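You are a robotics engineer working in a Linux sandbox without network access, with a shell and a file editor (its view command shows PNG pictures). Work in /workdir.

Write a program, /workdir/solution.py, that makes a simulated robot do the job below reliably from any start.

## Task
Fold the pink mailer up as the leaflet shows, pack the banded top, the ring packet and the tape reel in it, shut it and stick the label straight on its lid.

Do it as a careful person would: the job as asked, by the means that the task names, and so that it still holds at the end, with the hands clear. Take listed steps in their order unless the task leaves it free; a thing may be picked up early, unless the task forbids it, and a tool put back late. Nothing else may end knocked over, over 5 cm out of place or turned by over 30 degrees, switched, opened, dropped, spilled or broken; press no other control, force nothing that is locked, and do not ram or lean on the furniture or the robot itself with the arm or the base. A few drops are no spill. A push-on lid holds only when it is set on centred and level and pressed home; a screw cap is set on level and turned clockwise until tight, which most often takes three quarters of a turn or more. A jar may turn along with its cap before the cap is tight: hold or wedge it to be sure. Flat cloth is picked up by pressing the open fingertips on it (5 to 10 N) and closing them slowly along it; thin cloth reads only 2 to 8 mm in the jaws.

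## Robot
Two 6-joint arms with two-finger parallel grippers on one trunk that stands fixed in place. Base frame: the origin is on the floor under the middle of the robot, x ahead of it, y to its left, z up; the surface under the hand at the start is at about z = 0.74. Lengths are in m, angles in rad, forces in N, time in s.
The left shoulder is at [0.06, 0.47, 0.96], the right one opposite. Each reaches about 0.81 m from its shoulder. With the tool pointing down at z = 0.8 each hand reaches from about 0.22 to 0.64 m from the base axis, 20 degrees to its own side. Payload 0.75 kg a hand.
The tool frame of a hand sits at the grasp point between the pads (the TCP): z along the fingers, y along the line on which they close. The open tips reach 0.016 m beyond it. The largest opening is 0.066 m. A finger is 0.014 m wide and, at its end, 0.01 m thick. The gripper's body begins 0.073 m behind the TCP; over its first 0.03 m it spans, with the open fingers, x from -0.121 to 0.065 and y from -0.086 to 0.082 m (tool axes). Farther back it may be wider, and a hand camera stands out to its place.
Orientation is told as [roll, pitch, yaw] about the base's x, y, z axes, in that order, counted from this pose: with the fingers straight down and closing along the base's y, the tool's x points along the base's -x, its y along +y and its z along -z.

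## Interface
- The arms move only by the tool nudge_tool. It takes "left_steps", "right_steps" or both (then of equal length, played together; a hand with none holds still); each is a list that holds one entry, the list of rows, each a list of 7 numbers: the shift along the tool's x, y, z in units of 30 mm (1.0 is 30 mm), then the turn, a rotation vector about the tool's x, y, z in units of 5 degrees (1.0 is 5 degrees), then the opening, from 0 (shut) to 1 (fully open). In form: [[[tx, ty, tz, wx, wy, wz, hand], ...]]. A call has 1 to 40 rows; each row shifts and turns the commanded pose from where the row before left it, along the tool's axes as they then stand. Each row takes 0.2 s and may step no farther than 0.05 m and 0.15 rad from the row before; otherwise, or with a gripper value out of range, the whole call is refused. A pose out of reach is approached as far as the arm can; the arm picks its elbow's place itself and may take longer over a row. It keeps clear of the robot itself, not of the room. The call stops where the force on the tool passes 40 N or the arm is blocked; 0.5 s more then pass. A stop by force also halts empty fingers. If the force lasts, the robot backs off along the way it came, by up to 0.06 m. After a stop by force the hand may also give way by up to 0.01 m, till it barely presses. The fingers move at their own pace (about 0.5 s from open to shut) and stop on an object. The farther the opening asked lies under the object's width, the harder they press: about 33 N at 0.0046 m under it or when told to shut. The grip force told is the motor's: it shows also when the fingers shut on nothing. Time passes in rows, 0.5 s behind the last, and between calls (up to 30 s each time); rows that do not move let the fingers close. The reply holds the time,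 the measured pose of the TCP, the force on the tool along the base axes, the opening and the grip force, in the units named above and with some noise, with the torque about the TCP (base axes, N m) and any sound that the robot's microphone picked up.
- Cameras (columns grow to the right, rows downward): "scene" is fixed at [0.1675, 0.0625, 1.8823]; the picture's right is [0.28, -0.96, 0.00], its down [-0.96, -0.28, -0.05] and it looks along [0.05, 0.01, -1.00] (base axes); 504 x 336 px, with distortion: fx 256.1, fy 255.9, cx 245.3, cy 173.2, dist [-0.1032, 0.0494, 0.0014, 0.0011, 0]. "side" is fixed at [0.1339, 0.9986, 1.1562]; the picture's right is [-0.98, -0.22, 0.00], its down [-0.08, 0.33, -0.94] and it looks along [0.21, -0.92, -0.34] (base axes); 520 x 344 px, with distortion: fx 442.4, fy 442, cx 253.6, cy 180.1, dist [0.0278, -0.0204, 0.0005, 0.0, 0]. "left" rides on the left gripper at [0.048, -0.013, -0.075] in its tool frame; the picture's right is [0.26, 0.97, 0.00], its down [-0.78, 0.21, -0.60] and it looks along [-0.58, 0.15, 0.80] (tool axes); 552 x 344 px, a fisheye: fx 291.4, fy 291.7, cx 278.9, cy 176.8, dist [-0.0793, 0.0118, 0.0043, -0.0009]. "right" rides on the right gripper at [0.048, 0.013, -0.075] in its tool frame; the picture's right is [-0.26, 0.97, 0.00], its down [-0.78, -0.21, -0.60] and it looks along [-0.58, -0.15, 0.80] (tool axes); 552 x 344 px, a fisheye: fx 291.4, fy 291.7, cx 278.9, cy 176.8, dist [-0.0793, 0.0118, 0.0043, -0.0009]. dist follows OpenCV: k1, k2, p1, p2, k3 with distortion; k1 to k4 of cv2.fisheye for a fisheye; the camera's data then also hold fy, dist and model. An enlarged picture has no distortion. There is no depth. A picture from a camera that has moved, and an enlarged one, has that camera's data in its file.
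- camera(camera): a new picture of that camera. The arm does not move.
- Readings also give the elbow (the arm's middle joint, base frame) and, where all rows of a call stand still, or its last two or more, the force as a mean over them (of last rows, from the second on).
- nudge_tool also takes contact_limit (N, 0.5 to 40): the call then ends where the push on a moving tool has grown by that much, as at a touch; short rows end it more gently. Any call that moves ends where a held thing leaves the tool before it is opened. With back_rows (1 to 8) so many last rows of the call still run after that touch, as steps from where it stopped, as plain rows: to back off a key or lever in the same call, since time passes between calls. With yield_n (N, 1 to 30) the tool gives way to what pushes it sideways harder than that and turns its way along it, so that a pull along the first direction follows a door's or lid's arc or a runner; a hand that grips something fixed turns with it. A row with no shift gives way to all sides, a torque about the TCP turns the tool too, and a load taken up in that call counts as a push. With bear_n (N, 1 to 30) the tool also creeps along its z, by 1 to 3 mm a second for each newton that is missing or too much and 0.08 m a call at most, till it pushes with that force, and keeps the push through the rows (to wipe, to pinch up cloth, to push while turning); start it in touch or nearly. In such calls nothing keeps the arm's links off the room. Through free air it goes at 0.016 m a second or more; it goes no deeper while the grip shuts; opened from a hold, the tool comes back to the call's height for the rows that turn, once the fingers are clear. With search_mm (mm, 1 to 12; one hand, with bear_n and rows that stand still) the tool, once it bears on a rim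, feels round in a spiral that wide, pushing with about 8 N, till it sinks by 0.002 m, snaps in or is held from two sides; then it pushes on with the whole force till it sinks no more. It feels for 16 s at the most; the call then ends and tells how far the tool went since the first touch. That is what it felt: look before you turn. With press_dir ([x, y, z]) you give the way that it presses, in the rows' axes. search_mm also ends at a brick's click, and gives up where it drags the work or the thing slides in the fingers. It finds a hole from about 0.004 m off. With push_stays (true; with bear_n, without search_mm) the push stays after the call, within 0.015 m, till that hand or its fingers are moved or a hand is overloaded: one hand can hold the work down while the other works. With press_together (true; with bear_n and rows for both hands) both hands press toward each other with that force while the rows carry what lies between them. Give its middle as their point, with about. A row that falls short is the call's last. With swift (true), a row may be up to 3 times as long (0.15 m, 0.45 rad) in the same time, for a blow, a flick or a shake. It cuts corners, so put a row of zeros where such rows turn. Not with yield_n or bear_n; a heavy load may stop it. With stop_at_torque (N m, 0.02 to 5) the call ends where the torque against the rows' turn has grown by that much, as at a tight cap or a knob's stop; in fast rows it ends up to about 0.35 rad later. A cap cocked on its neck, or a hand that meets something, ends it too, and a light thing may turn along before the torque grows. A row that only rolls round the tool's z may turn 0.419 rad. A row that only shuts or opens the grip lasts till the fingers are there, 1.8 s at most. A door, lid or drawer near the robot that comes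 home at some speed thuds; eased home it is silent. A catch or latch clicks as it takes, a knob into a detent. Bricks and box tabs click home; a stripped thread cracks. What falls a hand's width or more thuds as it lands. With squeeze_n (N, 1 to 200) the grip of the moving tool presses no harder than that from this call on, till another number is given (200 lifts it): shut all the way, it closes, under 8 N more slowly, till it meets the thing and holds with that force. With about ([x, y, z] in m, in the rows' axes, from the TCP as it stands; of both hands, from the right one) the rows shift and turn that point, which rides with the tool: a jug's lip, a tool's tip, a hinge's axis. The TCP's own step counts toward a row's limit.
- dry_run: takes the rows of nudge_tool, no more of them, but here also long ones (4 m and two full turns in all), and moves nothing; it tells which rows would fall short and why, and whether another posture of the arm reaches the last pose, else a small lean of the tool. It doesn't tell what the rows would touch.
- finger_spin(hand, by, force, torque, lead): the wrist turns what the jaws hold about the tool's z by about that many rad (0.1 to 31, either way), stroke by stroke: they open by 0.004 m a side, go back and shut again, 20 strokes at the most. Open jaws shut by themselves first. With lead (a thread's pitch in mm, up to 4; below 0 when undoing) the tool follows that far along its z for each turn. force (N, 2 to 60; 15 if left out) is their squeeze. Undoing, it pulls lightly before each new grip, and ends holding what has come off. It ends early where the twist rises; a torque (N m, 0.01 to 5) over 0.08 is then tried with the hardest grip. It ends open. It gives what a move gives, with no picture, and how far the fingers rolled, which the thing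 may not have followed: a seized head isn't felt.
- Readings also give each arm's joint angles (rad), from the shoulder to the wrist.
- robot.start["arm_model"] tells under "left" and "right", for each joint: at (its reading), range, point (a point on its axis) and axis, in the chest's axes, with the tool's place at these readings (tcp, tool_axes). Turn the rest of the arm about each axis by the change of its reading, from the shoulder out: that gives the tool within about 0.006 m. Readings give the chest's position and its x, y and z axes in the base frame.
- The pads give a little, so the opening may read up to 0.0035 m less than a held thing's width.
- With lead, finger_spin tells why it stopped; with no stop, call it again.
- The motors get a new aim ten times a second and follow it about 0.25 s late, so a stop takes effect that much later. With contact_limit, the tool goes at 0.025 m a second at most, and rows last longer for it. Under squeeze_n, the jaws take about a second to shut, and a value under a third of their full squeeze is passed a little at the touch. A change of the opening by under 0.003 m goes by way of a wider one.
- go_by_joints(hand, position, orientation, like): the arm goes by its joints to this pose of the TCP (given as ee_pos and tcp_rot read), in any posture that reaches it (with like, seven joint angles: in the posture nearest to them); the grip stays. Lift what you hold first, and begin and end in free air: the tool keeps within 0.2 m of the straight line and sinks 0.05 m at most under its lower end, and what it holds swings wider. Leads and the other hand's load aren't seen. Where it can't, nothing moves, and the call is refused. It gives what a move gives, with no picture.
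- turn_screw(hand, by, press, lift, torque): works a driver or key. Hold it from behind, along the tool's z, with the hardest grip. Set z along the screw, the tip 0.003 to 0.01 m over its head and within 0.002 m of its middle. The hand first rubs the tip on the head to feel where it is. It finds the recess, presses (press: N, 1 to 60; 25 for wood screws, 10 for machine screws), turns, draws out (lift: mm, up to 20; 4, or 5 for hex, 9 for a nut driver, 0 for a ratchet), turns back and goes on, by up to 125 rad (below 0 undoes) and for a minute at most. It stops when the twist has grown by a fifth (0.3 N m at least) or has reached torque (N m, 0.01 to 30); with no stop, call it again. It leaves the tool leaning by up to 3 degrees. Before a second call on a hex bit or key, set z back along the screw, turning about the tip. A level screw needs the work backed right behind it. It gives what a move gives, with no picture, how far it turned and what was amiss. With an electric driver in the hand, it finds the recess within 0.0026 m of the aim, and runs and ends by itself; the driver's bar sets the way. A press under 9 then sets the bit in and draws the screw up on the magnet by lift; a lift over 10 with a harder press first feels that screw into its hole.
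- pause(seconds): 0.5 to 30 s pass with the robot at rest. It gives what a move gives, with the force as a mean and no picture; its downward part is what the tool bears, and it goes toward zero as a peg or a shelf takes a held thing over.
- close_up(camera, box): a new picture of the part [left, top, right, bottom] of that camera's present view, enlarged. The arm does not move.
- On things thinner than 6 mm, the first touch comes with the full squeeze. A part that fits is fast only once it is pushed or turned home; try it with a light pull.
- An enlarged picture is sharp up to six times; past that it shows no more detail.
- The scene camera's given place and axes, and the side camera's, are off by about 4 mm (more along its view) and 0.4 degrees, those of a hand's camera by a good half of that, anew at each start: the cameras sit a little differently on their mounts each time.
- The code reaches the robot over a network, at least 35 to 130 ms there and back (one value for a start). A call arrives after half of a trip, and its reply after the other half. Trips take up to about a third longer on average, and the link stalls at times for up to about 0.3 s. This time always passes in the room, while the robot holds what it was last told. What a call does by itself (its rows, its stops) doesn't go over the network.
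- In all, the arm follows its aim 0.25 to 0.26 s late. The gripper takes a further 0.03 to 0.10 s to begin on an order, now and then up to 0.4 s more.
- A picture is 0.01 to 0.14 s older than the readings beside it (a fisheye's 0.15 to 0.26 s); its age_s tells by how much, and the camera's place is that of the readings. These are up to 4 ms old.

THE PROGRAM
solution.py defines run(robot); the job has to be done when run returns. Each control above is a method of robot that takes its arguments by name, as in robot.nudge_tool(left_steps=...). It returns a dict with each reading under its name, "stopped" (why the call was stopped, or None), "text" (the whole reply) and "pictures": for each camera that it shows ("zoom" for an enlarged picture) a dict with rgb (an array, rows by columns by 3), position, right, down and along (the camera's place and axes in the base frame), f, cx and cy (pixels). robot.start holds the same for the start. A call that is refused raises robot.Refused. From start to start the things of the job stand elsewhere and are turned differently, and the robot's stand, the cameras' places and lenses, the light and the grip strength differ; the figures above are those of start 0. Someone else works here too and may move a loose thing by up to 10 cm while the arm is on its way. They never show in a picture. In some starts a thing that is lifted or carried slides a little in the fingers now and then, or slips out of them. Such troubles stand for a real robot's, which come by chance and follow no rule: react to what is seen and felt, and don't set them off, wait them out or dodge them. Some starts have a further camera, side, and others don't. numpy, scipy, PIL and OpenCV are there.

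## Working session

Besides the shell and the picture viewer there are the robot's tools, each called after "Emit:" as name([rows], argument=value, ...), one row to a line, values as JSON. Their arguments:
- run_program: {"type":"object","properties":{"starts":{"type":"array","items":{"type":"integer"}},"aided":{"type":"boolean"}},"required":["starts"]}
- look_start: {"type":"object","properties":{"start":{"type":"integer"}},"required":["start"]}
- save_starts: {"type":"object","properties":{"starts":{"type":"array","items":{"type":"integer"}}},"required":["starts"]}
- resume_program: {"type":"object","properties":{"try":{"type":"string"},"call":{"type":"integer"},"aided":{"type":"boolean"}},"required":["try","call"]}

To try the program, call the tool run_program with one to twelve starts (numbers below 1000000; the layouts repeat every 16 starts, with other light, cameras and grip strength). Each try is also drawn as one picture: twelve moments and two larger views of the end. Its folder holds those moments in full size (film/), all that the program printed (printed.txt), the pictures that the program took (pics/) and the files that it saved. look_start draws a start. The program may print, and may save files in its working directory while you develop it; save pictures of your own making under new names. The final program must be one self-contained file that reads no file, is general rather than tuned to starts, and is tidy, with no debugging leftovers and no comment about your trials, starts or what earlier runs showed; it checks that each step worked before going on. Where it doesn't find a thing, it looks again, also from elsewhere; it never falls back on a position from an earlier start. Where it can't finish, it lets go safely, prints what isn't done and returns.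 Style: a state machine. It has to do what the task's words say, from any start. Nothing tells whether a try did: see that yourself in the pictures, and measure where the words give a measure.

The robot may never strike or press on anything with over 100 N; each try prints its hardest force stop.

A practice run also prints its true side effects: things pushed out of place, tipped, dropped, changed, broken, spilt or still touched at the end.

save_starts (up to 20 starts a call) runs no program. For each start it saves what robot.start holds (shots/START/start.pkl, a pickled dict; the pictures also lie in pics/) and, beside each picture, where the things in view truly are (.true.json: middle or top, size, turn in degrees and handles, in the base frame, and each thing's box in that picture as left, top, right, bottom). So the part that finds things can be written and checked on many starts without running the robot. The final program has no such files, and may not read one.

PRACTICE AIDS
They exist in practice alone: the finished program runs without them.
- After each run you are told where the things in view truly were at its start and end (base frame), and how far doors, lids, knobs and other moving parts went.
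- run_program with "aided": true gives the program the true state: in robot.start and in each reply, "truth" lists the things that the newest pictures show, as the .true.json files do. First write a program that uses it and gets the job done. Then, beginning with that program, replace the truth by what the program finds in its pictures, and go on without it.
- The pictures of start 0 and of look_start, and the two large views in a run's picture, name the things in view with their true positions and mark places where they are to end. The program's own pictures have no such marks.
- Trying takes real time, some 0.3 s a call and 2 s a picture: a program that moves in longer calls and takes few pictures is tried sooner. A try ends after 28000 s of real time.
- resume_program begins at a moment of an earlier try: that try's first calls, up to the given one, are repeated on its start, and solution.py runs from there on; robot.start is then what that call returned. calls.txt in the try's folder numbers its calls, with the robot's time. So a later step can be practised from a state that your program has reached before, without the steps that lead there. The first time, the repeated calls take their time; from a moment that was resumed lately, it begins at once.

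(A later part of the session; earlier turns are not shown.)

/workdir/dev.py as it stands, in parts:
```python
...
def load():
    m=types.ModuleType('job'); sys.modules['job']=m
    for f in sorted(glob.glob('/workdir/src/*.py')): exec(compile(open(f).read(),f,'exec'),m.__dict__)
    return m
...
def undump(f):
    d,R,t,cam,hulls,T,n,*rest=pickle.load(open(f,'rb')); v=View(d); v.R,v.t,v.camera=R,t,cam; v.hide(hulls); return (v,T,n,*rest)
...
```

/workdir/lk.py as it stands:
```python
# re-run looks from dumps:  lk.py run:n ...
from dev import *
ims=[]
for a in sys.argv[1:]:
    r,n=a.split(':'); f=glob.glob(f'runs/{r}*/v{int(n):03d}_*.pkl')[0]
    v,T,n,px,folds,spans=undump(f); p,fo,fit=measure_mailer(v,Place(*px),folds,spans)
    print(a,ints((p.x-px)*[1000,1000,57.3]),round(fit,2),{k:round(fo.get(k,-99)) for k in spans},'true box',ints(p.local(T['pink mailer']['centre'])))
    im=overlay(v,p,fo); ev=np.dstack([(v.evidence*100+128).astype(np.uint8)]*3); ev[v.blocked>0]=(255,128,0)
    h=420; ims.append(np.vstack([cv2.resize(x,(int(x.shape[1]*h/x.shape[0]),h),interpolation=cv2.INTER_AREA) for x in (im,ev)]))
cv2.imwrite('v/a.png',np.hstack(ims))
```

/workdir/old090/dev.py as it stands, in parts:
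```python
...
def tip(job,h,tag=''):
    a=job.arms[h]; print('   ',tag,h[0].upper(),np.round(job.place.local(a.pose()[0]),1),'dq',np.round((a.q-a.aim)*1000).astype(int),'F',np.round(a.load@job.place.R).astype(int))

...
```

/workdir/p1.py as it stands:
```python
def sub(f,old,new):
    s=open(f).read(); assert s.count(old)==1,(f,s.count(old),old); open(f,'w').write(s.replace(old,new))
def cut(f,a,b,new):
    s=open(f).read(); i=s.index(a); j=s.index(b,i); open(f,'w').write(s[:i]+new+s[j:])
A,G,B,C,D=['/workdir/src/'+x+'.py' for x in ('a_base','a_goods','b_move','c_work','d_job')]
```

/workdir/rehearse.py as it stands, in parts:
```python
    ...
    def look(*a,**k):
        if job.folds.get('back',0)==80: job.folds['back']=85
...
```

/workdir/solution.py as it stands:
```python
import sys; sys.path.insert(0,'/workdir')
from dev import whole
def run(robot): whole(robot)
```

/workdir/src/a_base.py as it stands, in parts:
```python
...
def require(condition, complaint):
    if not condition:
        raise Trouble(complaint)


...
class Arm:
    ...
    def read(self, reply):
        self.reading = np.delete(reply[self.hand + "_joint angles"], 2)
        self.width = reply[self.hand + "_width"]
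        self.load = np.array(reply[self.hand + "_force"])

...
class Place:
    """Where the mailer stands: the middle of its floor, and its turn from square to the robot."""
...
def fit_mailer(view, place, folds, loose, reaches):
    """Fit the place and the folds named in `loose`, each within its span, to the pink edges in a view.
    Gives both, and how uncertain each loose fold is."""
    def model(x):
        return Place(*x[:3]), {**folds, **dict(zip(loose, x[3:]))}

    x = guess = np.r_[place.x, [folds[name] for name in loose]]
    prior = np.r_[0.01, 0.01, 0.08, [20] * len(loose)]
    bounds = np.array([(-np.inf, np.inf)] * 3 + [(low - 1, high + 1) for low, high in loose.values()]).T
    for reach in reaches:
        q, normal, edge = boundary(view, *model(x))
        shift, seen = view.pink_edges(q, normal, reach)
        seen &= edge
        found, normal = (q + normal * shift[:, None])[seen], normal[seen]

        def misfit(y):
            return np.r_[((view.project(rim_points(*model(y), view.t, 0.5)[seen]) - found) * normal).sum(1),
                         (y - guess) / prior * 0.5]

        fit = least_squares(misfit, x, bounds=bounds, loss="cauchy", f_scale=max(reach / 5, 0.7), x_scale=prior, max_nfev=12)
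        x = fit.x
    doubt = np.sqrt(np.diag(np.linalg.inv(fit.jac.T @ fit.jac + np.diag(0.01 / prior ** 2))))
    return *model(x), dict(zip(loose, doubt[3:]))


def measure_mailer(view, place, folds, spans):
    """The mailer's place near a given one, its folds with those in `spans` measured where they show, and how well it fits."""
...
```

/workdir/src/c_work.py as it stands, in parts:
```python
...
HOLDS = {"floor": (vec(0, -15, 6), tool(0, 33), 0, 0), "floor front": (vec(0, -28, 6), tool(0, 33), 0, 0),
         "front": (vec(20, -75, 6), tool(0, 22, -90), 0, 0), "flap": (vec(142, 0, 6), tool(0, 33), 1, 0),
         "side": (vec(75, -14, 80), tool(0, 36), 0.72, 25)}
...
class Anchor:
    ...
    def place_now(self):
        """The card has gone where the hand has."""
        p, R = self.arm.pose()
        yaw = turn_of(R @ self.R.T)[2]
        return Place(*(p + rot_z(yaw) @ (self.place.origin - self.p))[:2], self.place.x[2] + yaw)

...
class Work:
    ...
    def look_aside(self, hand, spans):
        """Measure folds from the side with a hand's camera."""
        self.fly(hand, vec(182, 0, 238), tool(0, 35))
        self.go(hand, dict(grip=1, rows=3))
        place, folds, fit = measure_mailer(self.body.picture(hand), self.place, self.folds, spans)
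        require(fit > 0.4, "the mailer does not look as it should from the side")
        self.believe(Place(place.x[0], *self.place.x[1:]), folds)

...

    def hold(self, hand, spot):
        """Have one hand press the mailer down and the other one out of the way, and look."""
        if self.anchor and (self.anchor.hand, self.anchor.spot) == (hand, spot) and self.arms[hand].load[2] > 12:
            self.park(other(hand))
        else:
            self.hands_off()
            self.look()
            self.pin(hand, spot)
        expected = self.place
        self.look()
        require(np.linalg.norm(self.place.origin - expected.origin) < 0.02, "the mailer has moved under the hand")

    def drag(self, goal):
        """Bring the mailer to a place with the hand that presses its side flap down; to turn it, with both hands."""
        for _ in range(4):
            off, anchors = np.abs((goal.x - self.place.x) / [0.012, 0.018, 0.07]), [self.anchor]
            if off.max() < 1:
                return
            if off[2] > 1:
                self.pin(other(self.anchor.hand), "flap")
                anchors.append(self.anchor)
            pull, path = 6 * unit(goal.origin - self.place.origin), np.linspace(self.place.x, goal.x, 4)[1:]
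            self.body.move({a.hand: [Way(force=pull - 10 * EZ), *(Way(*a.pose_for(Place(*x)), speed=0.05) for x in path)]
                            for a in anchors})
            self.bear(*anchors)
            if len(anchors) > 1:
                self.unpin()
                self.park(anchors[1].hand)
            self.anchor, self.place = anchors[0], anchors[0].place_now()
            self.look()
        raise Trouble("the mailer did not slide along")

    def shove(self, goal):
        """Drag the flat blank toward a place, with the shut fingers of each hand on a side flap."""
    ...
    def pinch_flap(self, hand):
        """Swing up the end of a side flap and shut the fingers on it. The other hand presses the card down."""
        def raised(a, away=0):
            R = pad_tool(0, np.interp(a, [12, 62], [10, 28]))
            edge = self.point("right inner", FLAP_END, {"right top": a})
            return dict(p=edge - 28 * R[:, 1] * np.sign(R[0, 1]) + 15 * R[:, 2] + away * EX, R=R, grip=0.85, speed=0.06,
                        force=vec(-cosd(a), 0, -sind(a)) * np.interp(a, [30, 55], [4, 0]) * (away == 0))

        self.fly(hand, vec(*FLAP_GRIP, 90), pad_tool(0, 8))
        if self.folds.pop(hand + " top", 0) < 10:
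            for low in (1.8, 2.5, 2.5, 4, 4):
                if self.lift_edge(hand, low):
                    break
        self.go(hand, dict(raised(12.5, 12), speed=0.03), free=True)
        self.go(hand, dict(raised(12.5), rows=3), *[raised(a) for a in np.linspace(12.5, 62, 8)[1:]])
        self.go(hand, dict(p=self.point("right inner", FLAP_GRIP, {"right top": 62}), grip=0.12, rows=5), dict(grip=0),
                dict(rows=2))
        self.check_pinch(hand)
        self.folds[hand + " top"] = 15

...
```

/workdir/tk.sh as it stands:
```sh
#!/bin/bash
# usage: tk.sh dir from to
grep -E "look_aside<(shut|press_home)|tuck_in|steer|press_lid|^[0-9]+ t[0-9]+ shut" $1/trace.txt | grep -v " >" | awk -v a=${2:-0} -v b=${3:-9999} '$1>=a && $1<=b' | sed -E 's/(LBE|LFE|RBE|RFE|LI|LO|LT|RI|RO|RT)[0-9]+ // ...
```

```bash
cd /workdir && python3 - <<'EOF'
import re,glob
for f in sorted(glob.glob('runs/115_*/notes.txt')):
    st=''
    for l in open(f):
        if l.startswith('=='): st=l.split()[3]
        if ' ASIDE ' in l or ' look ' in l:
            a,b=l.split('||'); m=dict((k,int(v)) for k,v in re.findall(r' ([A-Za-z]+)(-?\d+)(?= )',a)); t=dict((k,int(v)) for k,v in re.findall(r' ([A-Za-z]+)(-?\d+)(?= )',b.split('|')[0]))
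            bad={k:(m[k],t[k]) for k in m if k in t and abs(m[k]-t[k])>9}
            if bad: print(f[9:17],st,a.split()[0],a.split()[1],a.split()[3],bad)
EOF
grep -h "STOP" runs/11[2-5]*/notes.txt | grep force | cut -c1-120; grep -E "^8[2-7] " runs/115_start145/trace.txt | sed -E 's/ t[0-9]+ / /; s/ top\(.*//' | cut -c1-190
```

```text
start139 press_home [466] ASIDE 0.98 {'Lid': (60, 92)}
start144 press_home [510] ASIDE 0.97 {'Tk': (98, 88)}
start144 press_home [556] ASIDE 0.89 {'Tk': (98, 88)}
start147 press_home [505] ASIDE 0.97 {'Tk': (78, 88)}
start148 fold_front [127] look 0.91 {'F': (73, 83)}
start148 fold_ears [128] look 0.92 {'F': (73, 83)}
start152 fold_wing [386] ASIDE 0.94 {'Tk': (78, 54)}
start152 fold_wing [398] ASIDE 0.86 {'Tk': (78, 54)}
start152 crease_lid [403] ASIDE 0.87 {'Tk': (41, 54)}
  [400] STOP back_up<bend_lid stopped in row 6 (right hand): the force on the tool passed its limit at 44 N (the reading
  [257] STOP roll_flap<roll_side stopped in row 2 (left hand): the force on the tool passed its limit at 40 N (the readi
  [492] STOP back_up<bend_lid stopped in row 6 (right hand): the force on the tool passed its limit at 54 N (the reading
  [493] STOP back_up<bend_lid stopped in row 3 (right hand): the force on the tool passed its limit at 46 N (the reading
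  [494] STOP back_up<bend_lid stopped in row 3 (right hand): the force on the tool passed its limit at 51 N (the reading
  [507] STOP back_up<bend_lid stopped in row 6 (right hand): the force on the tool passed its limit at 54 N (the reading
  [508] STOP back_up<bend_lid stopped in row 4 (right hand): the force on the tool passed its limit at 56 N (the reading
  [509] STOP back_up<bend_lid stopped in row 3 (right hand): the force on the tool passed its limit at 51 N (the reading
  [522] STOP back_up<bend_lid stopped in row 6 (right hand): the force on the tool passed its limit at 56 N (the reading
  [523] STOP back_up<bend_lid stopped in row 3 (right hand): the force on the tool passed its limit at 46 N (the reading
  [524] STOP back_up<bend_lid stopped in row 3 (right hand): the force on the tool passed its limit at 52 N (the reading
  [537] STOP back_up<bend_lid stopped in row 6 (right hand): the force on the tool passed its limit at 51 N (the reading
  [538] STOP back_up<bend_lid stopped in row 3 (right hand): the force on the tool passed its limit at 52 N (the reading
  [539] STOP back_up<bend_lid stopped in row 4 (right hand): the force on the tool passed its limit at 51 N (the reading
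  [85] STOP pinch_flap<lift_walls stopped in row 6 (right hand): the force on the tool passed its limit at 40 N (the rea
82 lift_edge<pinch_flap: L(-209,-21,20) e(3,1,0) F(5,5,-5) w56 R(0,-15,7) e(-1,1,1) F(6,-4,23) w0 | LI16 | box(4,-2,1) y-0.6 t0 
83 pinch_flap<lift_walls: L(-211,-20,9) e(2,2,1) F(1,1,3) w56 R(0,-15,7) e(-1,1,1) F(6,-3,23) w0 | LI16 | box(4,-2,1) y-0.6 t0 
84 pinch_flap<lift_walls: L(-163,-20,68) e(-3,2,-1) F(2,4,-4) w56 R(1,-15,6) e(-1,1,0) F(8,-4,24) w0 | LI34 LO12 LT11 | box(4,-2,1) y-0.6 t0 
85 pinch_flap<lift_walls: L(-182,-21,55) e(2,1,1) F(-1,1,2) w2 R(-1,-16,7) e(-3,0,1) F(2,-3,2) w0 | LI37 LO13 LT12 | box(0,-3,2) y-0.6 t0 
86 pinch_flap<lift_walls: L(-183,-21,54) e(1,1,1) F(3,1,0) w2 R(-1,-16,6) e(-2,0,0) F(2,-3,17) w0 | LI37 LO13 LT12 | box(0,-3,1) y-0.6 t0 
87 unpin<lift_walls: L(-182,-20,53) e(0,0,0) F(0,0,2) w2 R(-1,-15,7) e(-2,1,1) F(2,-2,4) w0 | LI38 LO12 LT12 | box(1,-3,2) y-1.1 t0 Traceback (most recent call last):
  File "<stdin>", line 7, in <module>
ValueError: not enough values to unpack (expected 2, got 1)
```

```bash
cd /workdir && for s in 139 144 146 151; do echo "## $s"; ./tk.sh runs/115_start$s | grep -v LOOK | sed -n '4,40p' | grep -E "Lid(4[0-9]|5[0-9]|6[0-9]|7[0-9]|8[0-9]|9[0-9])" | cut -c1-150 | head -12; done
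```

```text
## 139
425 steer<bend_lid: L(46,-60,119) e(1,1,4) F(7,6,0) R(54,62,42) e(-1,0,4) F(-3,5,-4) | B91 F91 Lid45 RW92 Tk83 | box(0,-4,1) y1.0 t0 
426 steer<bend_lid: L(46,-69,98) e(2,-3,1) F(0,0,3) R(54,62,42) e(-1,0,4) F(-2,4,-4) | B91 F91 Lid57 RW92 Tk79 | box(0,-4,1) y1.0 t0 
427 steer<bend_lid: L(46,-69,79) e(3,-3,2) F(2,0,4) R(54,62,42) e(-1,0,4) F(-3,3,-5) | B91 F91 Lid66 RW92 Tk79 | box(-2,-2,1) y2.0 t0 
428 steer<bend_lid: L(46,-70,79) e(4,-4,1) F(4,0,3) R(55,62,42) e(0,0,4) F(-2,3,-4) | B91 F91 Lid67 RW92 Tk78 | box(-2,-2,1) y2.0 t0 
447 s: L(46,-29,153) e(2,-3,0) F(2,1,4) w66 R(55,62,39) e(0,0,1) F(-4,6,-5) | B91 F91 Lid41 RW92 Tk66 | box(-2,-1,1) y0.9 t0 
448 s: L(46,-25,140) e(3,-4,0) F(1,-1,4) w66 R(55,63,39) e(0,0,1) F(-4,7,-4) | B91 F91 Lid43 RW92 Tk79 | box(-2,-1,1) y0.9 t0 
449 s: L(48,-19,133) e(5,-6,1) F(-5,-5,3) w66 R(55,63,40) e(0,1,2) F(-3,7,-5) | B91 F91 Lid43 RW92 Tk89 | box(-1,1,2) y1.9 t0 
450 s: L(46,-11,127) e(5,-8,0) F(-7,-6,3) w66 R(56,65,40) e(1,3,2) F(-4,7,-5) | B91 F91 Lid44 RW92 Tk100 | box(-1,4,2) y-0.1 t0 
451 s: L(47,-5,126) e(7,-11,1) F(-7,-7,2) w66 R(57,67,39) e(2,4,2) F(-3,6,-6) | B91 F91 Lid43 RW92 Tk108 | box(0,5,2) y-0.1 t1 
452 s: L(45,0,124) e(7,-10,1) F(-7,-7,3) w66 R(57,67,39) e(2,5,2) F(-3,6,-6) | B91 F91 Lid43 RW92 Tk113 | box(-1,7,2) y-1.1 t0 
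453 s: L(43,-5,110) e(5,-5,1) F(3,0,3) w46 R(57,67,41) e(2,5,3) F(-3,5,-3) | B91 F91 Lid43 RW92 Tk122 | box(-2,8,1) y-2.1 t0 
454 s: L(42,-7,104) e(2,-4,1) F(0,-2,5) w48 R(57,67,40) e(2,5,2) F(-3,6,-5) | B91 F91 Lid47 RW92 Tk119 | box(-2,8,1) y-2.1 t0 
## 144
469 steer<bend_lid: L(45,-62,119) e(1,-1,5) F(8,5,1) R(53,61,43) e(-2,-1,5) F(-3,5,-4) | B91 F91 Lid45 RW94 Tk82 | box(-4,3,1) y0.8 t0 
470 steer<bend_lid: L(46,-67,95) e(2,-2,0) F(0,1,5) R(53,61,43) e(-2,-1,5) F(-3,4,-4) | B91 F91 Lid58 RW94 Tk83 | box(-4,4,1) y0.8 t0 
471 steer<bend_lid: L(46,-70,79) e(3,-4,1) F(2,0,4) R(53,61,43) e(-2,-1,5) F(-2,5,-5) | B91 F91 Lid66 RW94 Tk79 | box(-4,5,1) y0.8 t0 
472 steer<bend_lid: L(46,-71,79) e(4,-5,1) F(3,0,5) R(53,62,44) e(-2,-1,6) F(-3,4,-3) | B91 F91 Lid67 RW94 Tk78 | box(-4,5,1) y0.8 t0 
491 s: L(46,-27,156) e(2,0,2) F(1,0,4) w66 R(55,62,42) e(0,0,4) F(-4,7,-6) | B91 F91 LW92 Lid41 RW94 Tk65 | box(-4,5,1) y1.0 t0 
492 s: L(47,-27,138) e(3,-4,-1) F(-4,-3,2) w66 R(54,63,42) e(-1,0,4) F(-4,6,-5) | B91 F91 LW92 Lid46 RW94 Tk76 | box(-3,7,1) y1.0 t0 
493 s: L(47,-19,136) e(5,-7,2) F(-7,-5,2) w66 R(55,64,43) e(0,2,5) F(-4,7,-6) | B91 F91 LW92 Lid43 RW94 Tk88 | box(-3,8,2) y1.0 t0 
494 s: L(47,-11,128) e(6,-9,1) F(-6,-7,3) w66 R(55,64,43) e(0,2,5) F(-4,7,-5) | B91 F91 LW92 Lid44 RW94 Tk102 | box(-3,9,1) y1.0 t0 
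495 s: L(46,-2,125) e(7,-8,1) F(-7,-7,3) w66 R(56,67,43) e(1,4,5) F(-3,8,-5) | B91 F91 LW92 Lid43 RW94 Tk111 | box(-3,12,2) y-0.0 t0 
496 s: L(46,0,125) e(9,-8,3) F(-3,-5,4) w66 R(57,67,42) e(2,5,4) F(-3,6,-6) | B91 F91 LW92 Lid43 RW94 Tk113 | box(-3,13,1) y-0.0 t0 
497 s: L(42,-7,107) e(5,-5,-1) F(2,0,4) w46 R(57,67,43) e(2,5,5) F(-3,5,-5) | B91 F91 LW92 Lid46 RW94 Tk121 | box(-4,15,1) y-2.0 t0 
498 s: L(44,-7,105) e(5,-4,1) F(-7,-5,2) w48 R(57,67,43) e(2,5,5) F(-2,6,-5) | B91 F91 LW92 Lid46 RW94 Tk120 | box(-4,15,1) y-2.0 t0 
## 146
492 steer<bend_lid: L(46,-59,120) e(1,1,2) F(9,5,0) R(54,63,41) e(-1,1,3) F(-3,6,-4) | B91 F90 Lid41 RW90 Tk82 | box(2,-5,1) y0.2 t0 
493 steer<bend_lid: L(46,-67,100) e(2,-1,2) F(3,1,5) R(54,63,42) e(-1,1,4) F(-4,5,-4) | B91 F90 Lid53 RW90 Tk83 | box(2,-5,1) y0.2 t0 
494 steer<bend_lid: L(45,-69,78) e(2,-2,1) F(1,0,4) R(54,63,42) e(-1,1,4) F(-3,5,-4) | B91 F90 Lid62 RW90 Tk84 | box(1,-3,1) y0.2 t0 
495 steer<bend_lid: L(46,-68,79) e(3,-2,1) F(4,0,3) R(54,63,42) e(-1,1,4) F(-3,6,-4) | B91 F90 Lid62 RW90 Tk82 | box(0,-1,1) y0.2 t0 
512 s: L(45,-24,141) e(1,-4,-2) F(0,-1,4) w66 R(55,62,40) e(0,0,2) F(-4,9,-5) | B91 F90 Lid42 RW90 Tk76 | box(1,-1,1) y0.3 t0 
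513 s: L(48,-16,139) e(4,-5,0) F(-8,-6,2) w66 R(56,63,40) e(1,1,2) F(-3,8,-6) | B91 F90 Lid40 RW90 Tk84 | box(2,-2,2) y1.3 t0 
514 s: L(46,-12,127) e(4,-8,-1) F(-1,-3,3) w66 R(55,64,40) e(0,1,2) F(-4,7,-5) | B91 F90 Lid43 RW90 Tk97 | box(0,1,1) y0.3 t0 
515 s: L(47,-5,128) e(6,-8,2) F(-8,-6,2) w66 R(56,65,41) e(1,3,3) F(-3,6,-6) | B91 F90 Lid41 RW90 Tk104 | box(1,3,1) y0.3 t0 
516 s: L(47,-4,124) e(7,-10,1) F(1,-2,4) w66 R(56,65,41) e(1,3,3) F(-1,7,-4) | B91 F90 Lid42 RW90 Tk107 | box(1,3,2) y-0.7 t0 
517 s: L(42,-9,109) e(4,-7,0) F(2,0,5) w49 R(56,65,41) e(1,3,3) F(-3,6,-3) | B91 F90 Lid45 RW90 Tk114 | box(-1,6,1) y-2.7 t0 
518 s: L(45,-9,106) e(5,-5,1) F(-4,-3,3) w49 R(57,66,42) e(2,4,4) F(-2,5,-5) | B91 F90 Lid45 RW90 Tk116 | box(-1,6,1) y-2.7 t0 
519 s: L(44,-10,102) e(4,-5,3) F(3,0,5) w48 R(57,66,42) e(2,4,4) F(-2,6,-4) | B91 F90 Lid50 RW90 Tk115 | box(-1,6,1) y-2.7 t0 
## 151
415 steer<bend_lid: L(47,-59,121) e(2,1,5) F(8,5,0) R(55,63,41) e(0,1,3) F(-3,6,-5) | B91 F91 Lid43 RW90 Tk83 | box(-3,-1,1) y1.5 t0 
416 steer<bend_lid: L(47,-68,98) e(3,-2,2) F(2,1,5) R(55,64,42) e(0,1,4) F(-3,6,-4) | B91 F91 Lid56 RW90 Tk82 | box(-3,-1,1) y1.5 t0 
417 steer<bend_lid: L(45,-68,78) e(3,-2,1) F(2,0,5) R(55,64,42) e(0,1,4) F(-5,7,-5) | B91 F91 Lid65 RW90 Tk82 | box(-4,1,1) y1.5 t0 
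418 steer<bend_lid: L(45,-70,77) e(3,-4,-1) F(7,2,-1) R(55,64,42) e(0,1,4) F(-4,6,-5) | B91 F91 Lid66 RW90 Tk81 | box(-4,1,1) y1.5 t0 
435 s: L(46,-24,158) e(1,-1,0) F(1,1,4) w66 R(55,64,41) e(0,2,3) F(-4,8,-5) | B91 F91 Lid40 RW90 Tk64 | box(-3,4,1) y-0.2 t0 
436 s: L(46,-22,143) e(2,-4,-1) F(1,0,4) w66 R(55,64,41) e(0,2,3) F(-4,7,-6) | B91 F91 Lid42 RW90 Tk76 | box(-3,4,1) y0.8 t0 
437 s: L(47,-16,138) e(4,-6,1) F(-8,-6,2) w66 R(55,65,42) e(0,3,4) F(-4,7,-6) | B91 F91 Lid41 RW90 Tk88 | box(-3,5,1) y0.8 t0 
438 s: L(48,-8,131) e(7,-6,4) F(-3,-4,4) w66 R(56,66,42) e(1,3,4) F(-3,7,-5) | B91 F91 Lid41 RW90 Tk102 | box(-2,6,2) y0.8 t0 
439 s: L(45,-4,124) e(7,-8,2) F(1,-3,4) w66 R(57,66,42) e(2,4,4) F(-3,8,-5) | B91 F91 Lid44 RW90 Tk108 | box(-3,10,1) y-1.2 t0 
440 s: L(44,-3,121) e(6,-9,0) F(-6,-6,2) w66 R(57,67,42) e(2,4,4) F(-2,7,-4) | B91 F91 Lid45 RW90 Tk110 | box(-4,10,2) y-2.2 t0 
441 s: L(42,-6,109) e(3,-5,0) F(-1,-1,3) w45 R(57,67,43) e(2,5,5) F(-2,7,-5) | B91 F91 Lid45 RW90 Tk119 | box(-4,12,1) y-3.2 t0 
442 s: L(44,-7,106) e(3,-3,1) F(-8,-4,4) w48 R(57,67,43) e(2,5,5) F(-3,7,-5) | B91 F91 Lid47 RW90 Tk117 | box(-4,12,1) y-3.2 t0 
```

```bash
cd /workdir && sed -n '/press_home/,$p' runs/115_start139/notes.txt | sed -E 's/(LBE|LFE|RBE|RFE|LI|LO|LT|RI|RO|RT)[0-9]+ //g' | cut -c1-140; grep -h -A4 "press_home" runs/11[235]*/notes.txt | grep -E "look|ASIDE" | sed -E 's/(LBE|LFE|RBE|RFE|LI|LO|LT|RI|RO|RT|LW|RW)[0-9]+ //g; s/\| box.*//' | awk '{l=""; for(i=1;i<=NF;i++) if($i ~ /^Lid/) l=l" "$i; print $2, l}' | sort | uniq -c | sort -k2,2 -k3,3 | awk '{printf "%s:%s/%s x%s; ", $2,$3,$4,$1}'; ls runs/115_start139/v46*; python3 lk.py 115_start139:463 115_start139:466 2>&1 | tail -2
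```

```text
== [460] t950 press_home
  [463] look (-5,0,-5) 0.98 B87 Lid60 Tk90 || LW91 | box(-2,-3,1) y0.2 t0
  [466] ASIDE (1,-3,0) 0.98 B89 F89 Lid60 Tk90 || B91 LW91 Lid92 | box(-4,-4,1) y0.2 t0
  [474] look (-1,1,0) 0.98 B89 Lid91 Tk88 || LW91 | box(-1,-3,1) y0.1 t0
  [477] ASIDE (1,-3,0) 0.97 B91 F90 Lid84 Tk88 || B91 LW91 Lid92 | box(-4,-4,1) y0.2 t0
== [477] t984 stick_label
  [479] look (0,0,0) 0.98 B91 || LW91 | box(-1,-3,1) y-0.1 t0
  label fit [-1.71  -2.528 -2.519]
  label fit [-1.266 -1.86  -1.497]
  label fit [-0.668 -0.487 -1.765]
== [506] t1031 smooth_label
  [509] look (0,0,0) 0.97 B91 || LW91 | box(-1,-3,1) y-0.0 t0
  label fit [ 1.25  -0.589 -0.434]
  [518] look (-1,0,0) 0.97 B90 || LW91 | box(-1,-3,1) y0.1 t0
  label fit [ 1.317 -0.855 -0.311]
== [519] t1078 press_home
  [520] look (0,0,0) 0.98 B91 Lid84 Tk88 || LW91 | box(-1,-3,1) y0.1 t0
  [523] ASIDE (1,-4,0) 0.96 B90 F89 Lid85 Tk86 || B91 LW91 Lid92 | box(-5,-5,1) y0.4 t0
END undone: [] t1084 B91 LW91 Lid92 | box(-1,-4,1) y0.1 t0
    label-lid (23,0,2) yaw 0.0 tilt 3 [0.812, 0.816]
ASIDE:Lid100/Lid96 x1; ASIDE:Lid100/Lid97 x1; ASIDE:Lid100/Lid98 x1; ASIDE:Lid35/Lid34 x2; ASIDE:Lid60/Lid92 x1; ASIDE:Lid80/Lid96 x1; ASIDE:Lid82/Lid96 x1; ASIDE:Lid84/Lid92 x7; ASIDE:Lid85/Lid92 x14; ASIDE:Lid86/Lid92 x16; ASIDE:Lid87/Lid92 x8; ASIDE:Lid88/Lid90 x1; ASIDE:Lid88/Lid92 x7; ASIDE:Lid91/Lid96 x2; ASIDE:Lid92/Lid93 x2; ASIDE:Lid93/Lid98 x1; ASIDE:Lid93/Lid93 x2; ASIDE:Lid93/Lid92 x3; ASIDE:Lid93/Lid96 x4; ASIDE:Lid94/Lid99 x1; ASIDE:Lid94/Lid93 x2; ASIDE:Lid94/Lid96 x2; ASIDE:Lid95/Lid98 x2; TROUBLE:/ x3; look:/ x20; look:Lid16/ x1; look:Lid21/ x2; look:Lid30/ x1; look:Lid31/ x1; look:Lid34/ x1; look:Lid35/ x1; look:Lid39/ x1; look:Lid43/ x1; look:Lid48/ x1; look:Lid49/ x1; look:Lid55/ x1; look:Lid56/ x2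; look:Lid60/ x1; look:Lid65/ x1; look:Lid73/Lid96 x2; look:Lid80/ x1; look:Lid82/ x1; look:Lid84/ x6; look:Lid85/ x2; look:Lid86/Lid92 x1; look:Lid86/ x9; look:Lid87/ x1; look:Lid88/Lid8 x3; look:Lid88/Lid5 x6; look:Lid88/ x24; look:Lid90/Lid93 x2; look:Lid90/Lid96 x3; look:Lid90/ x17; look:Lid91/ x1; look:Lid93/Lid93 x1; look:Lid93/Lid96 x3; look:Lid93/ x4; look:Lid94/Lid97 x2; look:Lid94/ x5; look:Lid95/ x1; look:Lid99/ x2; runs/115_start139/v463_look.pkl
runs/115_start139/v466_aside.pkl
115_start139:463 (-5,0,-5) 0.98 {'back': 87, 'lid': 60, 'tuck': 90} true box (-2,-3,1)
115_start139:466 (1,-3,0) 0.98 {'back': 89, 'front': 89, 'lid': 60, 'tuck': 90} true box (-4,-4,1)
```

```bash
cd /workdir && python3 - <<'EOF'
from p1 import *
sub(A,'''    doubt = np.sqrt(np.diag(np.linalg.inv(fit.jac.T @ fit.jac + np.diag(0.01 / prior ** 2))))
''','''    doubt = np.linalg.norm(np.linalg.pinv(np.r_[fit.jac, np.diag(0.1 / prior)]), axis=1)
''')
sub(C,'require(fit > 0.4, "the mailer does not look as it should from the side")','require(fit > 0.3, "the mailer does not look as it should from the side")')
sub(C,'for low in (1.8, 2.5, 2.5, 4, 4):','for low in (1.8, 2.5, 2.5, 4, 4, 5):')
sub(C,'''    def hold(self, hand, spot):
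        """Have one hand press the mailer down and the other one out of the way, and look."""
        if self.anchor and (self.anchor.hand, self.anchor.spot) == (hand, spot) and self.arms[hand].load[2] > 12:
''','''    def holds(self, hand, spot):
        """Whether a hand still presses on this spot."""
        return (self.anchor and (self.anchor.hand, self.anchor.spot) == (hand, spot) and self.arms[hand].load[2] > 12
                and np.linalg.norm((self.tip(hand) - HOLDS[spot][0])[:2]) < 25)

    def hold(self, hand, spot):
        """Have one hand press the mailer down and the other one out of the way, and look."""
        if self.holds(hand, spot):
''')
sub(C,'''            self.anchor, self.place = anchors[0], anchors[0].place_now()
            self.look()
''','''            self.anchor, self.place = anchors[0], anchors[0].place_now()
            self.look()
            if not self.holds(self.anchor.hand, "flap"):
                self.hold(self.anchor.hand, "flap")
''')
EOF
cat > doubt_test.py <<'EOF'
import os; os.environ['OMP_NUM_THREADS']=os.environ['OPENBLAS_NUM_THREADS']='1'
import sys,glob,types,pickle,warnings,numpy as np
from dev import undump
import dev
from multiprocessing import Pool
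old=types.ModuleType('old'); exec(open('old114/a_base.py').read(),old.__dict__)
def one(f):
    v,T,n,px,folds,spans=undump(f); r=[m.measure_mailer(v,m.Place(*px),folds,spans) for m in (old,dev.J)]
    return f,{k:(r[0][1].get(k),r[1][1].get(k)) for k in spans if abs(r[0][1].get(k,-99)-r[1][1].get(k,-99))>0.01}
if __name__=='__main__':
    fs=sorted(glob.glob('runs/115_start139/v*_aside.pkl')+glob.glob('runs/115_start139/v*_look.pkl')+glob.glob('runs/115_start15[23]/v*_aside.pkl'))
    with Pool(2) as p: R=p.map(one,fs)
    print(len(R),[r for r in R if r[1]])
EOF
time python3 doubt_test.py; python3 rehearse.py | tail; grep -h calibrated runs/1{0,1}[0-9]_*/notes.txt | awk '{print $2}' | sort -n | uniq -c
```

```text
101 []
ok 0.18 -0.05 -0.33
ok 0.25 -0.05 -0.33
    enter_fork<tip_blank right [ 0.58  1.16  0.87 -1.88 -0.87  2.78] reach 0.572
ok 0.25 0.07 -0.215
    roll_flap<roll_side left [ 0.48  0.26  2.26  1.18  0.55 -3.03] reach 0.312
ok 0.18 0.07 -0.215
ok 0.2 0.0 -0.378
      3 10
      6 11
     74 12
<string>:472: RuntimeWarning: invalid value encountered in sqrt

real	1m12.982s
user	2m9.935s
sys	0m1.220s
```

```bash
cd /workdir && cat src/*.py > solution.py && cp solution.py final_v2.py && python -m py_compile solution.py && wc solution.py && (python -m pyflakes solution.py 2>/dev/null | head); grep -n "truth\|open(\|import " solution.py | head -30
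```

```text
  2093  13003 103400 solution.py
2:import re
3:from collections import Counter
4:from contextlib import suppress
5:from copy import copy
7:import cv2
8:import numpy as np
9:from scipy.ndimage import map_coordinates
10:from scipy.optimize import least_squares
11:from scipy.spatial.transform import Rotation
```

Emit:
run_program(starts=[155,156,157,158,159,160,161,162,163,164,165,166])

```text
start 155: the program ran to its end; ended at 1095 s after 521 calls; force stops 0; side effects: none; picture: runs/116_start155/film.png
truly, at the start (base frame, m): pink mailer middle [0.348, -0.078, 0.741], turned -119.0 degrees; banded top middle [0.537, 0.413, 0.754], turned -3.0 degrees; pink mailer inside top [0.352, -0.08, 0.743], turned -119.0 degrees; ring packet middle [0.422, 0.336, 0.757], turned -95.0 degrees; tape reel middle [0.354, 0.288, 0.757], turned -87.0 degrees; label middle [0.325, -0.364, 0.815], turned -91.0 degrees; small green board middle [0.428, 0.316, 0.744], turned -87.0 degrees; pink mailer front wall middle [0.274, -0.037, 0.741], turned to -0.0 degrees (shut 90.0, open 0.0); pink mailer left inner wall middle [0.445, 0.096, 0.741], turned to 0.0 degrees (shut 90.0, open 0.0); pink mailer left front ear middle [0.324, 0.051, 0.741], turned to -0.0 degrees (shut 90.0, open 0.0); pink mailer left wall top middle [0.426, 0.062, 0.741], turned to 0.0 degrees (shut 90.0, open 0.0); pink mailer right front ear middle [0.225, -0.126, 0.741], turned to -0.0 degrees (shut 90.0, open 0.0); pink mailer left outer wall middle [0.406, 0.027, 0.741], turned to -0.0 degrees (shut 90.0, open 0.0); pink mailer right outer wall middle [0.29, -0.183, 0.741], turned to -0.0 degrees (shut 90.0, open 0.0); pink mailer back wall middle [0.423, -0.12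, 0.741], turned to -0.0 degrees (shut 90.0, open 0.0); pink mailer right wall top middle [0.271, -0.218, 0.741], turned to 0.0 degrees (shut 90.0, open 0.0)
truly, at the end (base frame, m): pink mailer middle [0.339, 0.02, 0.741], turned -95.0 degrees; banded top middle [0.347, 0.02, 0.751], turned -94.0 degrees; pink mailer inside top [0.343, 0.019, 0.743], turned -95.0 degrees; ring packet middle [0.346, 0.017, 0.768], turned 175.0 degrees; tape reel middle [0.344, 0.019, 0.784], turned -123.0 degrees; label middle [0.344, -0.003, 0.814], turned -96.0 degrees; pink mailer left wall top middle [0.345, 0.1, 0.814], turned to 94.1 degrees (shut 90.0, open 0.0); pink mailer left lid wing middle [0.347, 0.09, 0.786], turned to 92.0 degrees (shut 90.0, open 0.0); pink mailer left outer wall middle [0.346, 0.103, 0.778], turned to 89.6 degrees (shut 90.0, open 0.0); pink mailer left inner wall middle [0.345, 0.096, 0.778], turned to 85.3 degrees (shut 90.0, open 0.0); pink mailer left front ear middle [0.316, 0.102, 0.778], turned to 89.4 degrees (shut 90.0, open 0.0); pink mailer left back ear middle [0.372, 0.097, 0.776], turned to 89.4 degrees (shut 90.0, open 0.0); pink mailer lid middle [0.339, 0.02, 0.812], turned to 91.7 degrees (shut 90.0, open 0.0); small green board middle [0.429, 0.317, 0.744], turned -87.0 degrees; label feeder middle [0.365, -0.364, 0.777], turned -92.0 degrees; pink mailer back wall middle [0.387, 0.016, 0.778], turned to 91.0 degrees (shut 90.0, open 0.0)
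truly, parts that move: pink mailer front wall turns from 90 (shut) to 0 (open) degrees: -0 at the start, -0 to 139.8 on the way, 86.3 at the end; pink mailer left inner wall turns from 90 (shut) to 0 (open) degrees: 0 at the start, 0 to 110.3 on the way, 85.3 at the end; pink mailer left front ear turns from 90 (shut) to 0 (open) degrees: -0 at the start, -6.7 to 159.8 on the way, 89.4 at the end; pink mailer left wall top turns from 90 (shut) to 0 (open) degrees: 0 at the start, -3.6 to 94.7 on the way, 94.1 at the end; pink mailer right front ear turns from 90 (shut) to 0 (open) degrees: -0 at the start, -6.7 to 158.3 on the way, 89.5 at the end; pink mailer left outer wall turns from 90 (shut) to 0 (open) degrees: -0 at the start, -0.8 to 90.3 on the way, 89.6 at the end; pink mailer right outer wall turns from 90 (shut) to 0 (open) degrees: -0 at the start, -1.2 to 90.3 on the way, 89.6 at the end; pink mailer back wall turns from 90 (shut) to 0 (open) degrees: -0 at the start, -0.7 to 92.8 on the way, 91 at the end
Not done: shut the lid.

start 156: the program ran to its end; ended at 1064 s after 520 calls; force stops 0; side effects: none; picture: runs/116_start156/film.png
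truly, at the start (base frame, m): pink mailer middle [0.313, -0.024, 0.741], turned -114.0 degrees; banded top middle [0.413, 0.353, 0.757], turned -89.0 degrees; pink mailer inside top [0.317, -0.026, 0.743], turned -114.0 degrees; ring packet middle [0.278, 0.512, 0.748], turned 108.0 degrees; tape reel middle [0.267, 0.335, 0.757], turned -93.0 degrees; label middle [0.274, -0.325, 0.815], turned -90.0 degrees; pink mailer back wall middle [0.392, -0.06, 0.741], turned to -0.0 degrees (shut 90.0, open 0.0); pink mailer right back ear middle [0.348, -0.151, 0.741], turned to 0.0 degrees (shut 90.0, open 0.0); pink mailer left back ear middle [0.432, 0.034, 0.741], turned to 0.0 degrees (shut 90.0, open 0.0); small green board middle [0.343, 0.356, 0.744], turned -93.0 degrees; pink mailer lid middle [0.468, -0.094, 0.741], turned to -0.0 degrees (shut 90.0, open 0.0); pink mailer right outer wall middle [0.264, -0.134, 0.741], turned to -0.0 degrees (shut 90.0, open 0.0); pink mailer left outer wall middle [0.363, 0.085, 0.741], turned to -0.0 degrees (shut 90.0, open 0.0); pink mailer front wall middle [0.236, 0.011, 0.741], turned to -0.0 degrees (shut 90.0, open 0.0); pink mailer right lid wing middle [0.426, -0.183, 0.741], turned to 0.0 degrees (shut 90.0, open 0.0); pink mailer left lid wing middle [0.507, -0.004, 0.741], turned to 0.0 degrees (shut 90.0, open 0.0)
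truly, at the end (base frame, m): pink mailer middle [0.363, 0.036, 0.741], turned -94.0 degrees; banded top middle [0.367, 0.036, 0.751], turned -94.0 degrees; pink mailer inside top [0.367, 0.035, 0.743], turned -94.0 degrees; ring packet middle [0.367, 0.034, 0.768], turned -3.0 degrees; tape reel middle [0.368, 0.034, 0.784], turned -111.0 degrees; label middle [0.361, 0.013, 0.814], turned -93.0 degrees; pink mailer left wall top middle [0.368, 0.116, 0.814], turned to 94.5 degrees (shut 90.0, open 0.0); pink mailer left lid wing middle [0.37, 0.108, 0.786], turned to 89.2 degrees (shut 90.0, open 0.0); pink mailer left outer wall middle [0.368, 0.119, 0.778], turned to 89.6 degrees (shut 90.0, open 0.0); pink mailer left front ear middle [0.337, 0.117, 0.778], turned to 89.4 degrees (shut 90.0, open 0.0); pink mailer left inner wall middle [0.368, 0.112, 0.778], turned to 85.0 degrees (shut 90.0, open 0.0); pink mailer left back ear middle [0.395, 0.114, 0.776], turned to 89.4 degrees (shut 90.0, open 0.0); pink mailer lid middle [0.363, 0.036, 0.812], turned to 91.7 degrees (shut 90.0, open 0.0); small green board middle [0.343, 0.356, 0.744], turned -93.0 degrees; label feeder middle [0.315, -0.325, 0.777], turned -90.0 degrees; pink mailer tuck flap middle [0.317, 0.038, 0.777], turned to 87.8 degrees (shut 90.0, open 0.0)
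truly, parts that move: pink mailer back wall turns from 90 (shut) to 0 (open) degrees: -0 at the start, -0.6 to 92.9 on the way, 91 at the end; pink mailer right back ear turns from 90 (shut) to 0 (open) degrees: 0 at the start, -14.4 to 145.7 on the way, 89.4 at the end; pink mailer left back ear turns from 90 (shut) to 0 (open) degrees: 0 at the start, -14.4 to 144.4 on the way, 89.4 at the end; pink mailer lid turns from 90 (shut) to 0 (open) degrees: -0 at the start, -0.9 to 91.8 on the way, 91.7 at the end; pink mailer right outer wall turns from 90 (shut) to 0 (open) degrees: -0 at the start, -1.9 to 90.3 on the way, 89.6 at the end; pink mailer left outer wall turns from 90 (shut) to 0 (open) degrees: -0 at the start, -0.9 to 90.5 on the way, 89.6 at the end; pink mailer front wall turns from 90 (shut) to 0 (open) degrees: -0 at the start, -0 to 140.3 on the way, 84.5 at the end; pink mailer right lid wing turns from 90 (shut) to 0 (open) degrees: 0 at the start, -11.7 to 157.5 on the way, 89.2 at the end
The mailer is packed, shut and labelled.

start 157: the program ran to its end; ended at 1028 s after 494 calls; force stops 1, the hardest at 40 N; side effects: none; picture: runs/116_start157/film.png
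truly, at the start (base frame, m): pink mailer middle [0.296, -0.115, 0.741], turned -110.0 degrees; banded top middle [0.424, 0.33, 0.757], turned -87.0 degrees; pink mailer inside top [0.3, -0.117, 0.743], turned -110.0 degrees; ring packet middle [0.349, 0.351, 0.757], turned -99.0 degrees; tape reel middle [0.279, 0.306, 0.757], turned -91.0 degrees; label middle [0.274, -0.425, 0.815], turned -90.0 degrees; pink mailer left inner wall middle [0.363, 0.072, 0.741], turned to 0.0 degrees (shut 90.0, open 0.0); pink mailer front wall middle [0.216, -0.087, 0.741], turned to -0.0 degrees (shut 90.0, open 0.0); pink mailer left wall top middle [0.35, 0.035, 0.741], turned to 0.0 degrees (shut 90.0, open 0.0); pink mailer right front ear middle [0.183, -0.183, 0.741], turned to -0.0 degrees (shut 90.0, open 0.0); pink mailer right outer wall middle [0.256, -0.228, 0.741], turned to -0.0 degrees (shut 90.0, open 0.0); pink mailer back wall middle [0.377, -0.144, 0.741], turned to -0.0 degrees (shut 90.0, open 0.0); pink mailer left front ear middle [0.251, 0.008, 0.741], turned to -0.0 degrees (shut 90.0, open 0.0); pink mailer left outer wall middle [0.337, -0.002, 0.741], turned to -0.0 degrees (shut 90.0, open 0.0); small green board middle [0.354, 0.331, 0.744], turned -91.0 degrees; pink mailer right back ear middle [0.341, -0.239, 0.741], turned to 0.0 degrees (shut 90.0, open 0.0)
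truly, at the end (base frame, m): pink mailer middle [0.353, 0.027, 0.741], turned -95.0 degrees; banded top middle [0.36, 0.028, 0.751], turned -94.0 degrees; pink mailer inside top [0.357, 0.027, 0.743], turned -95.0 degrees; ring packet middle [0.358, 0.026, 0.768], turned 176.0 degrees; tape reel middle [0.357, 0.028, 0.784], turned -111.0 degrees; label middle [0.354, 0.005, 0.814], turned -94.0 degrees; pink mailer left wall top middle [0.36, 0.107, 0.814], turned to 94.3 degrees (shut 90.0, open 0.0); pink mailer left lid wing middle [0.362, 0.098, 0.786], turned to 91.5 degrees (shut 90.0, open 0.0); pink mailer left outer wall middle [0.36, 0.111, 0.778], turned to 89.6 degrees (shut 90.0, open 0.0); pink mailer left front ear middle [0.329, 0.11, 0.778], turned to 89.4 degrees (shut 90.0, open 0.0); pink mailer left inner wall middle [0.359, 0.103, 0.778], turned to 85.2 degrees (shut 90.0, open 0.0); pink mailer left back ear middle [0.386, 0.105, 0.776], turned to 89.4 degrees (shut 90.0, open 0.0); pink mailer lid middle [0.353, 0.027, 0.812], turned to 91.8 degrees (shut 90.0, open 0.0); label feeder middle [0.315, -0.425, 0.777], turned -90.0 degrees; small green board middle [0.354, 0.331, 0.744], turned -91.0 degrees; pink mailer tuck flap middle [0.307, 0.031, 0.777], turned to 87.8 degrees (shut 90.0, open 0.0)
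truly, parts that move: pink mailer left inner wall turns from 90 (shut) to 0 (open) degrees: 0 at the start, 0 to 109.9 on the way, 85.2 at the end; pink mailer front wall turns from 90 (shut) to 0 (open) degrees: -0 at the start, -0 to 140.3 on the way, 84.5 at the end; pink mailer left wall top turns from 90 (shut) to 0 (open) degrees: 0 at the start, -3.7 to 94.6 on the way, 94.3 at the end; pink mailer right front ear turns from 90 (shut) to 0 (open) degrees: -0 at the start, -7.6 to 158.4 on the way, 89.5 at the end; pink mailer right outer wall turns from 90 (shut) to 0 (open) degrees: -0 at the start, -0.6 to 90.3 on the way, 89.6 at the end; pink mailer back wall turns from 90 (shut) to 0 (open) degrees: -0 at the start, -0.6 to 92.8 on the way, 91 at the end; pink mailer left front ear turns from 90 (shut) to 0 (open) degrees: -0 at the start, -7.6 to 157.9 on the way, 89.4 at the end; pink mailer left outer wall turns from 90 (shut) to 0 (open) degrees: -0 at the start, -0.7 to 90.5 on the way, 89.6 at the end
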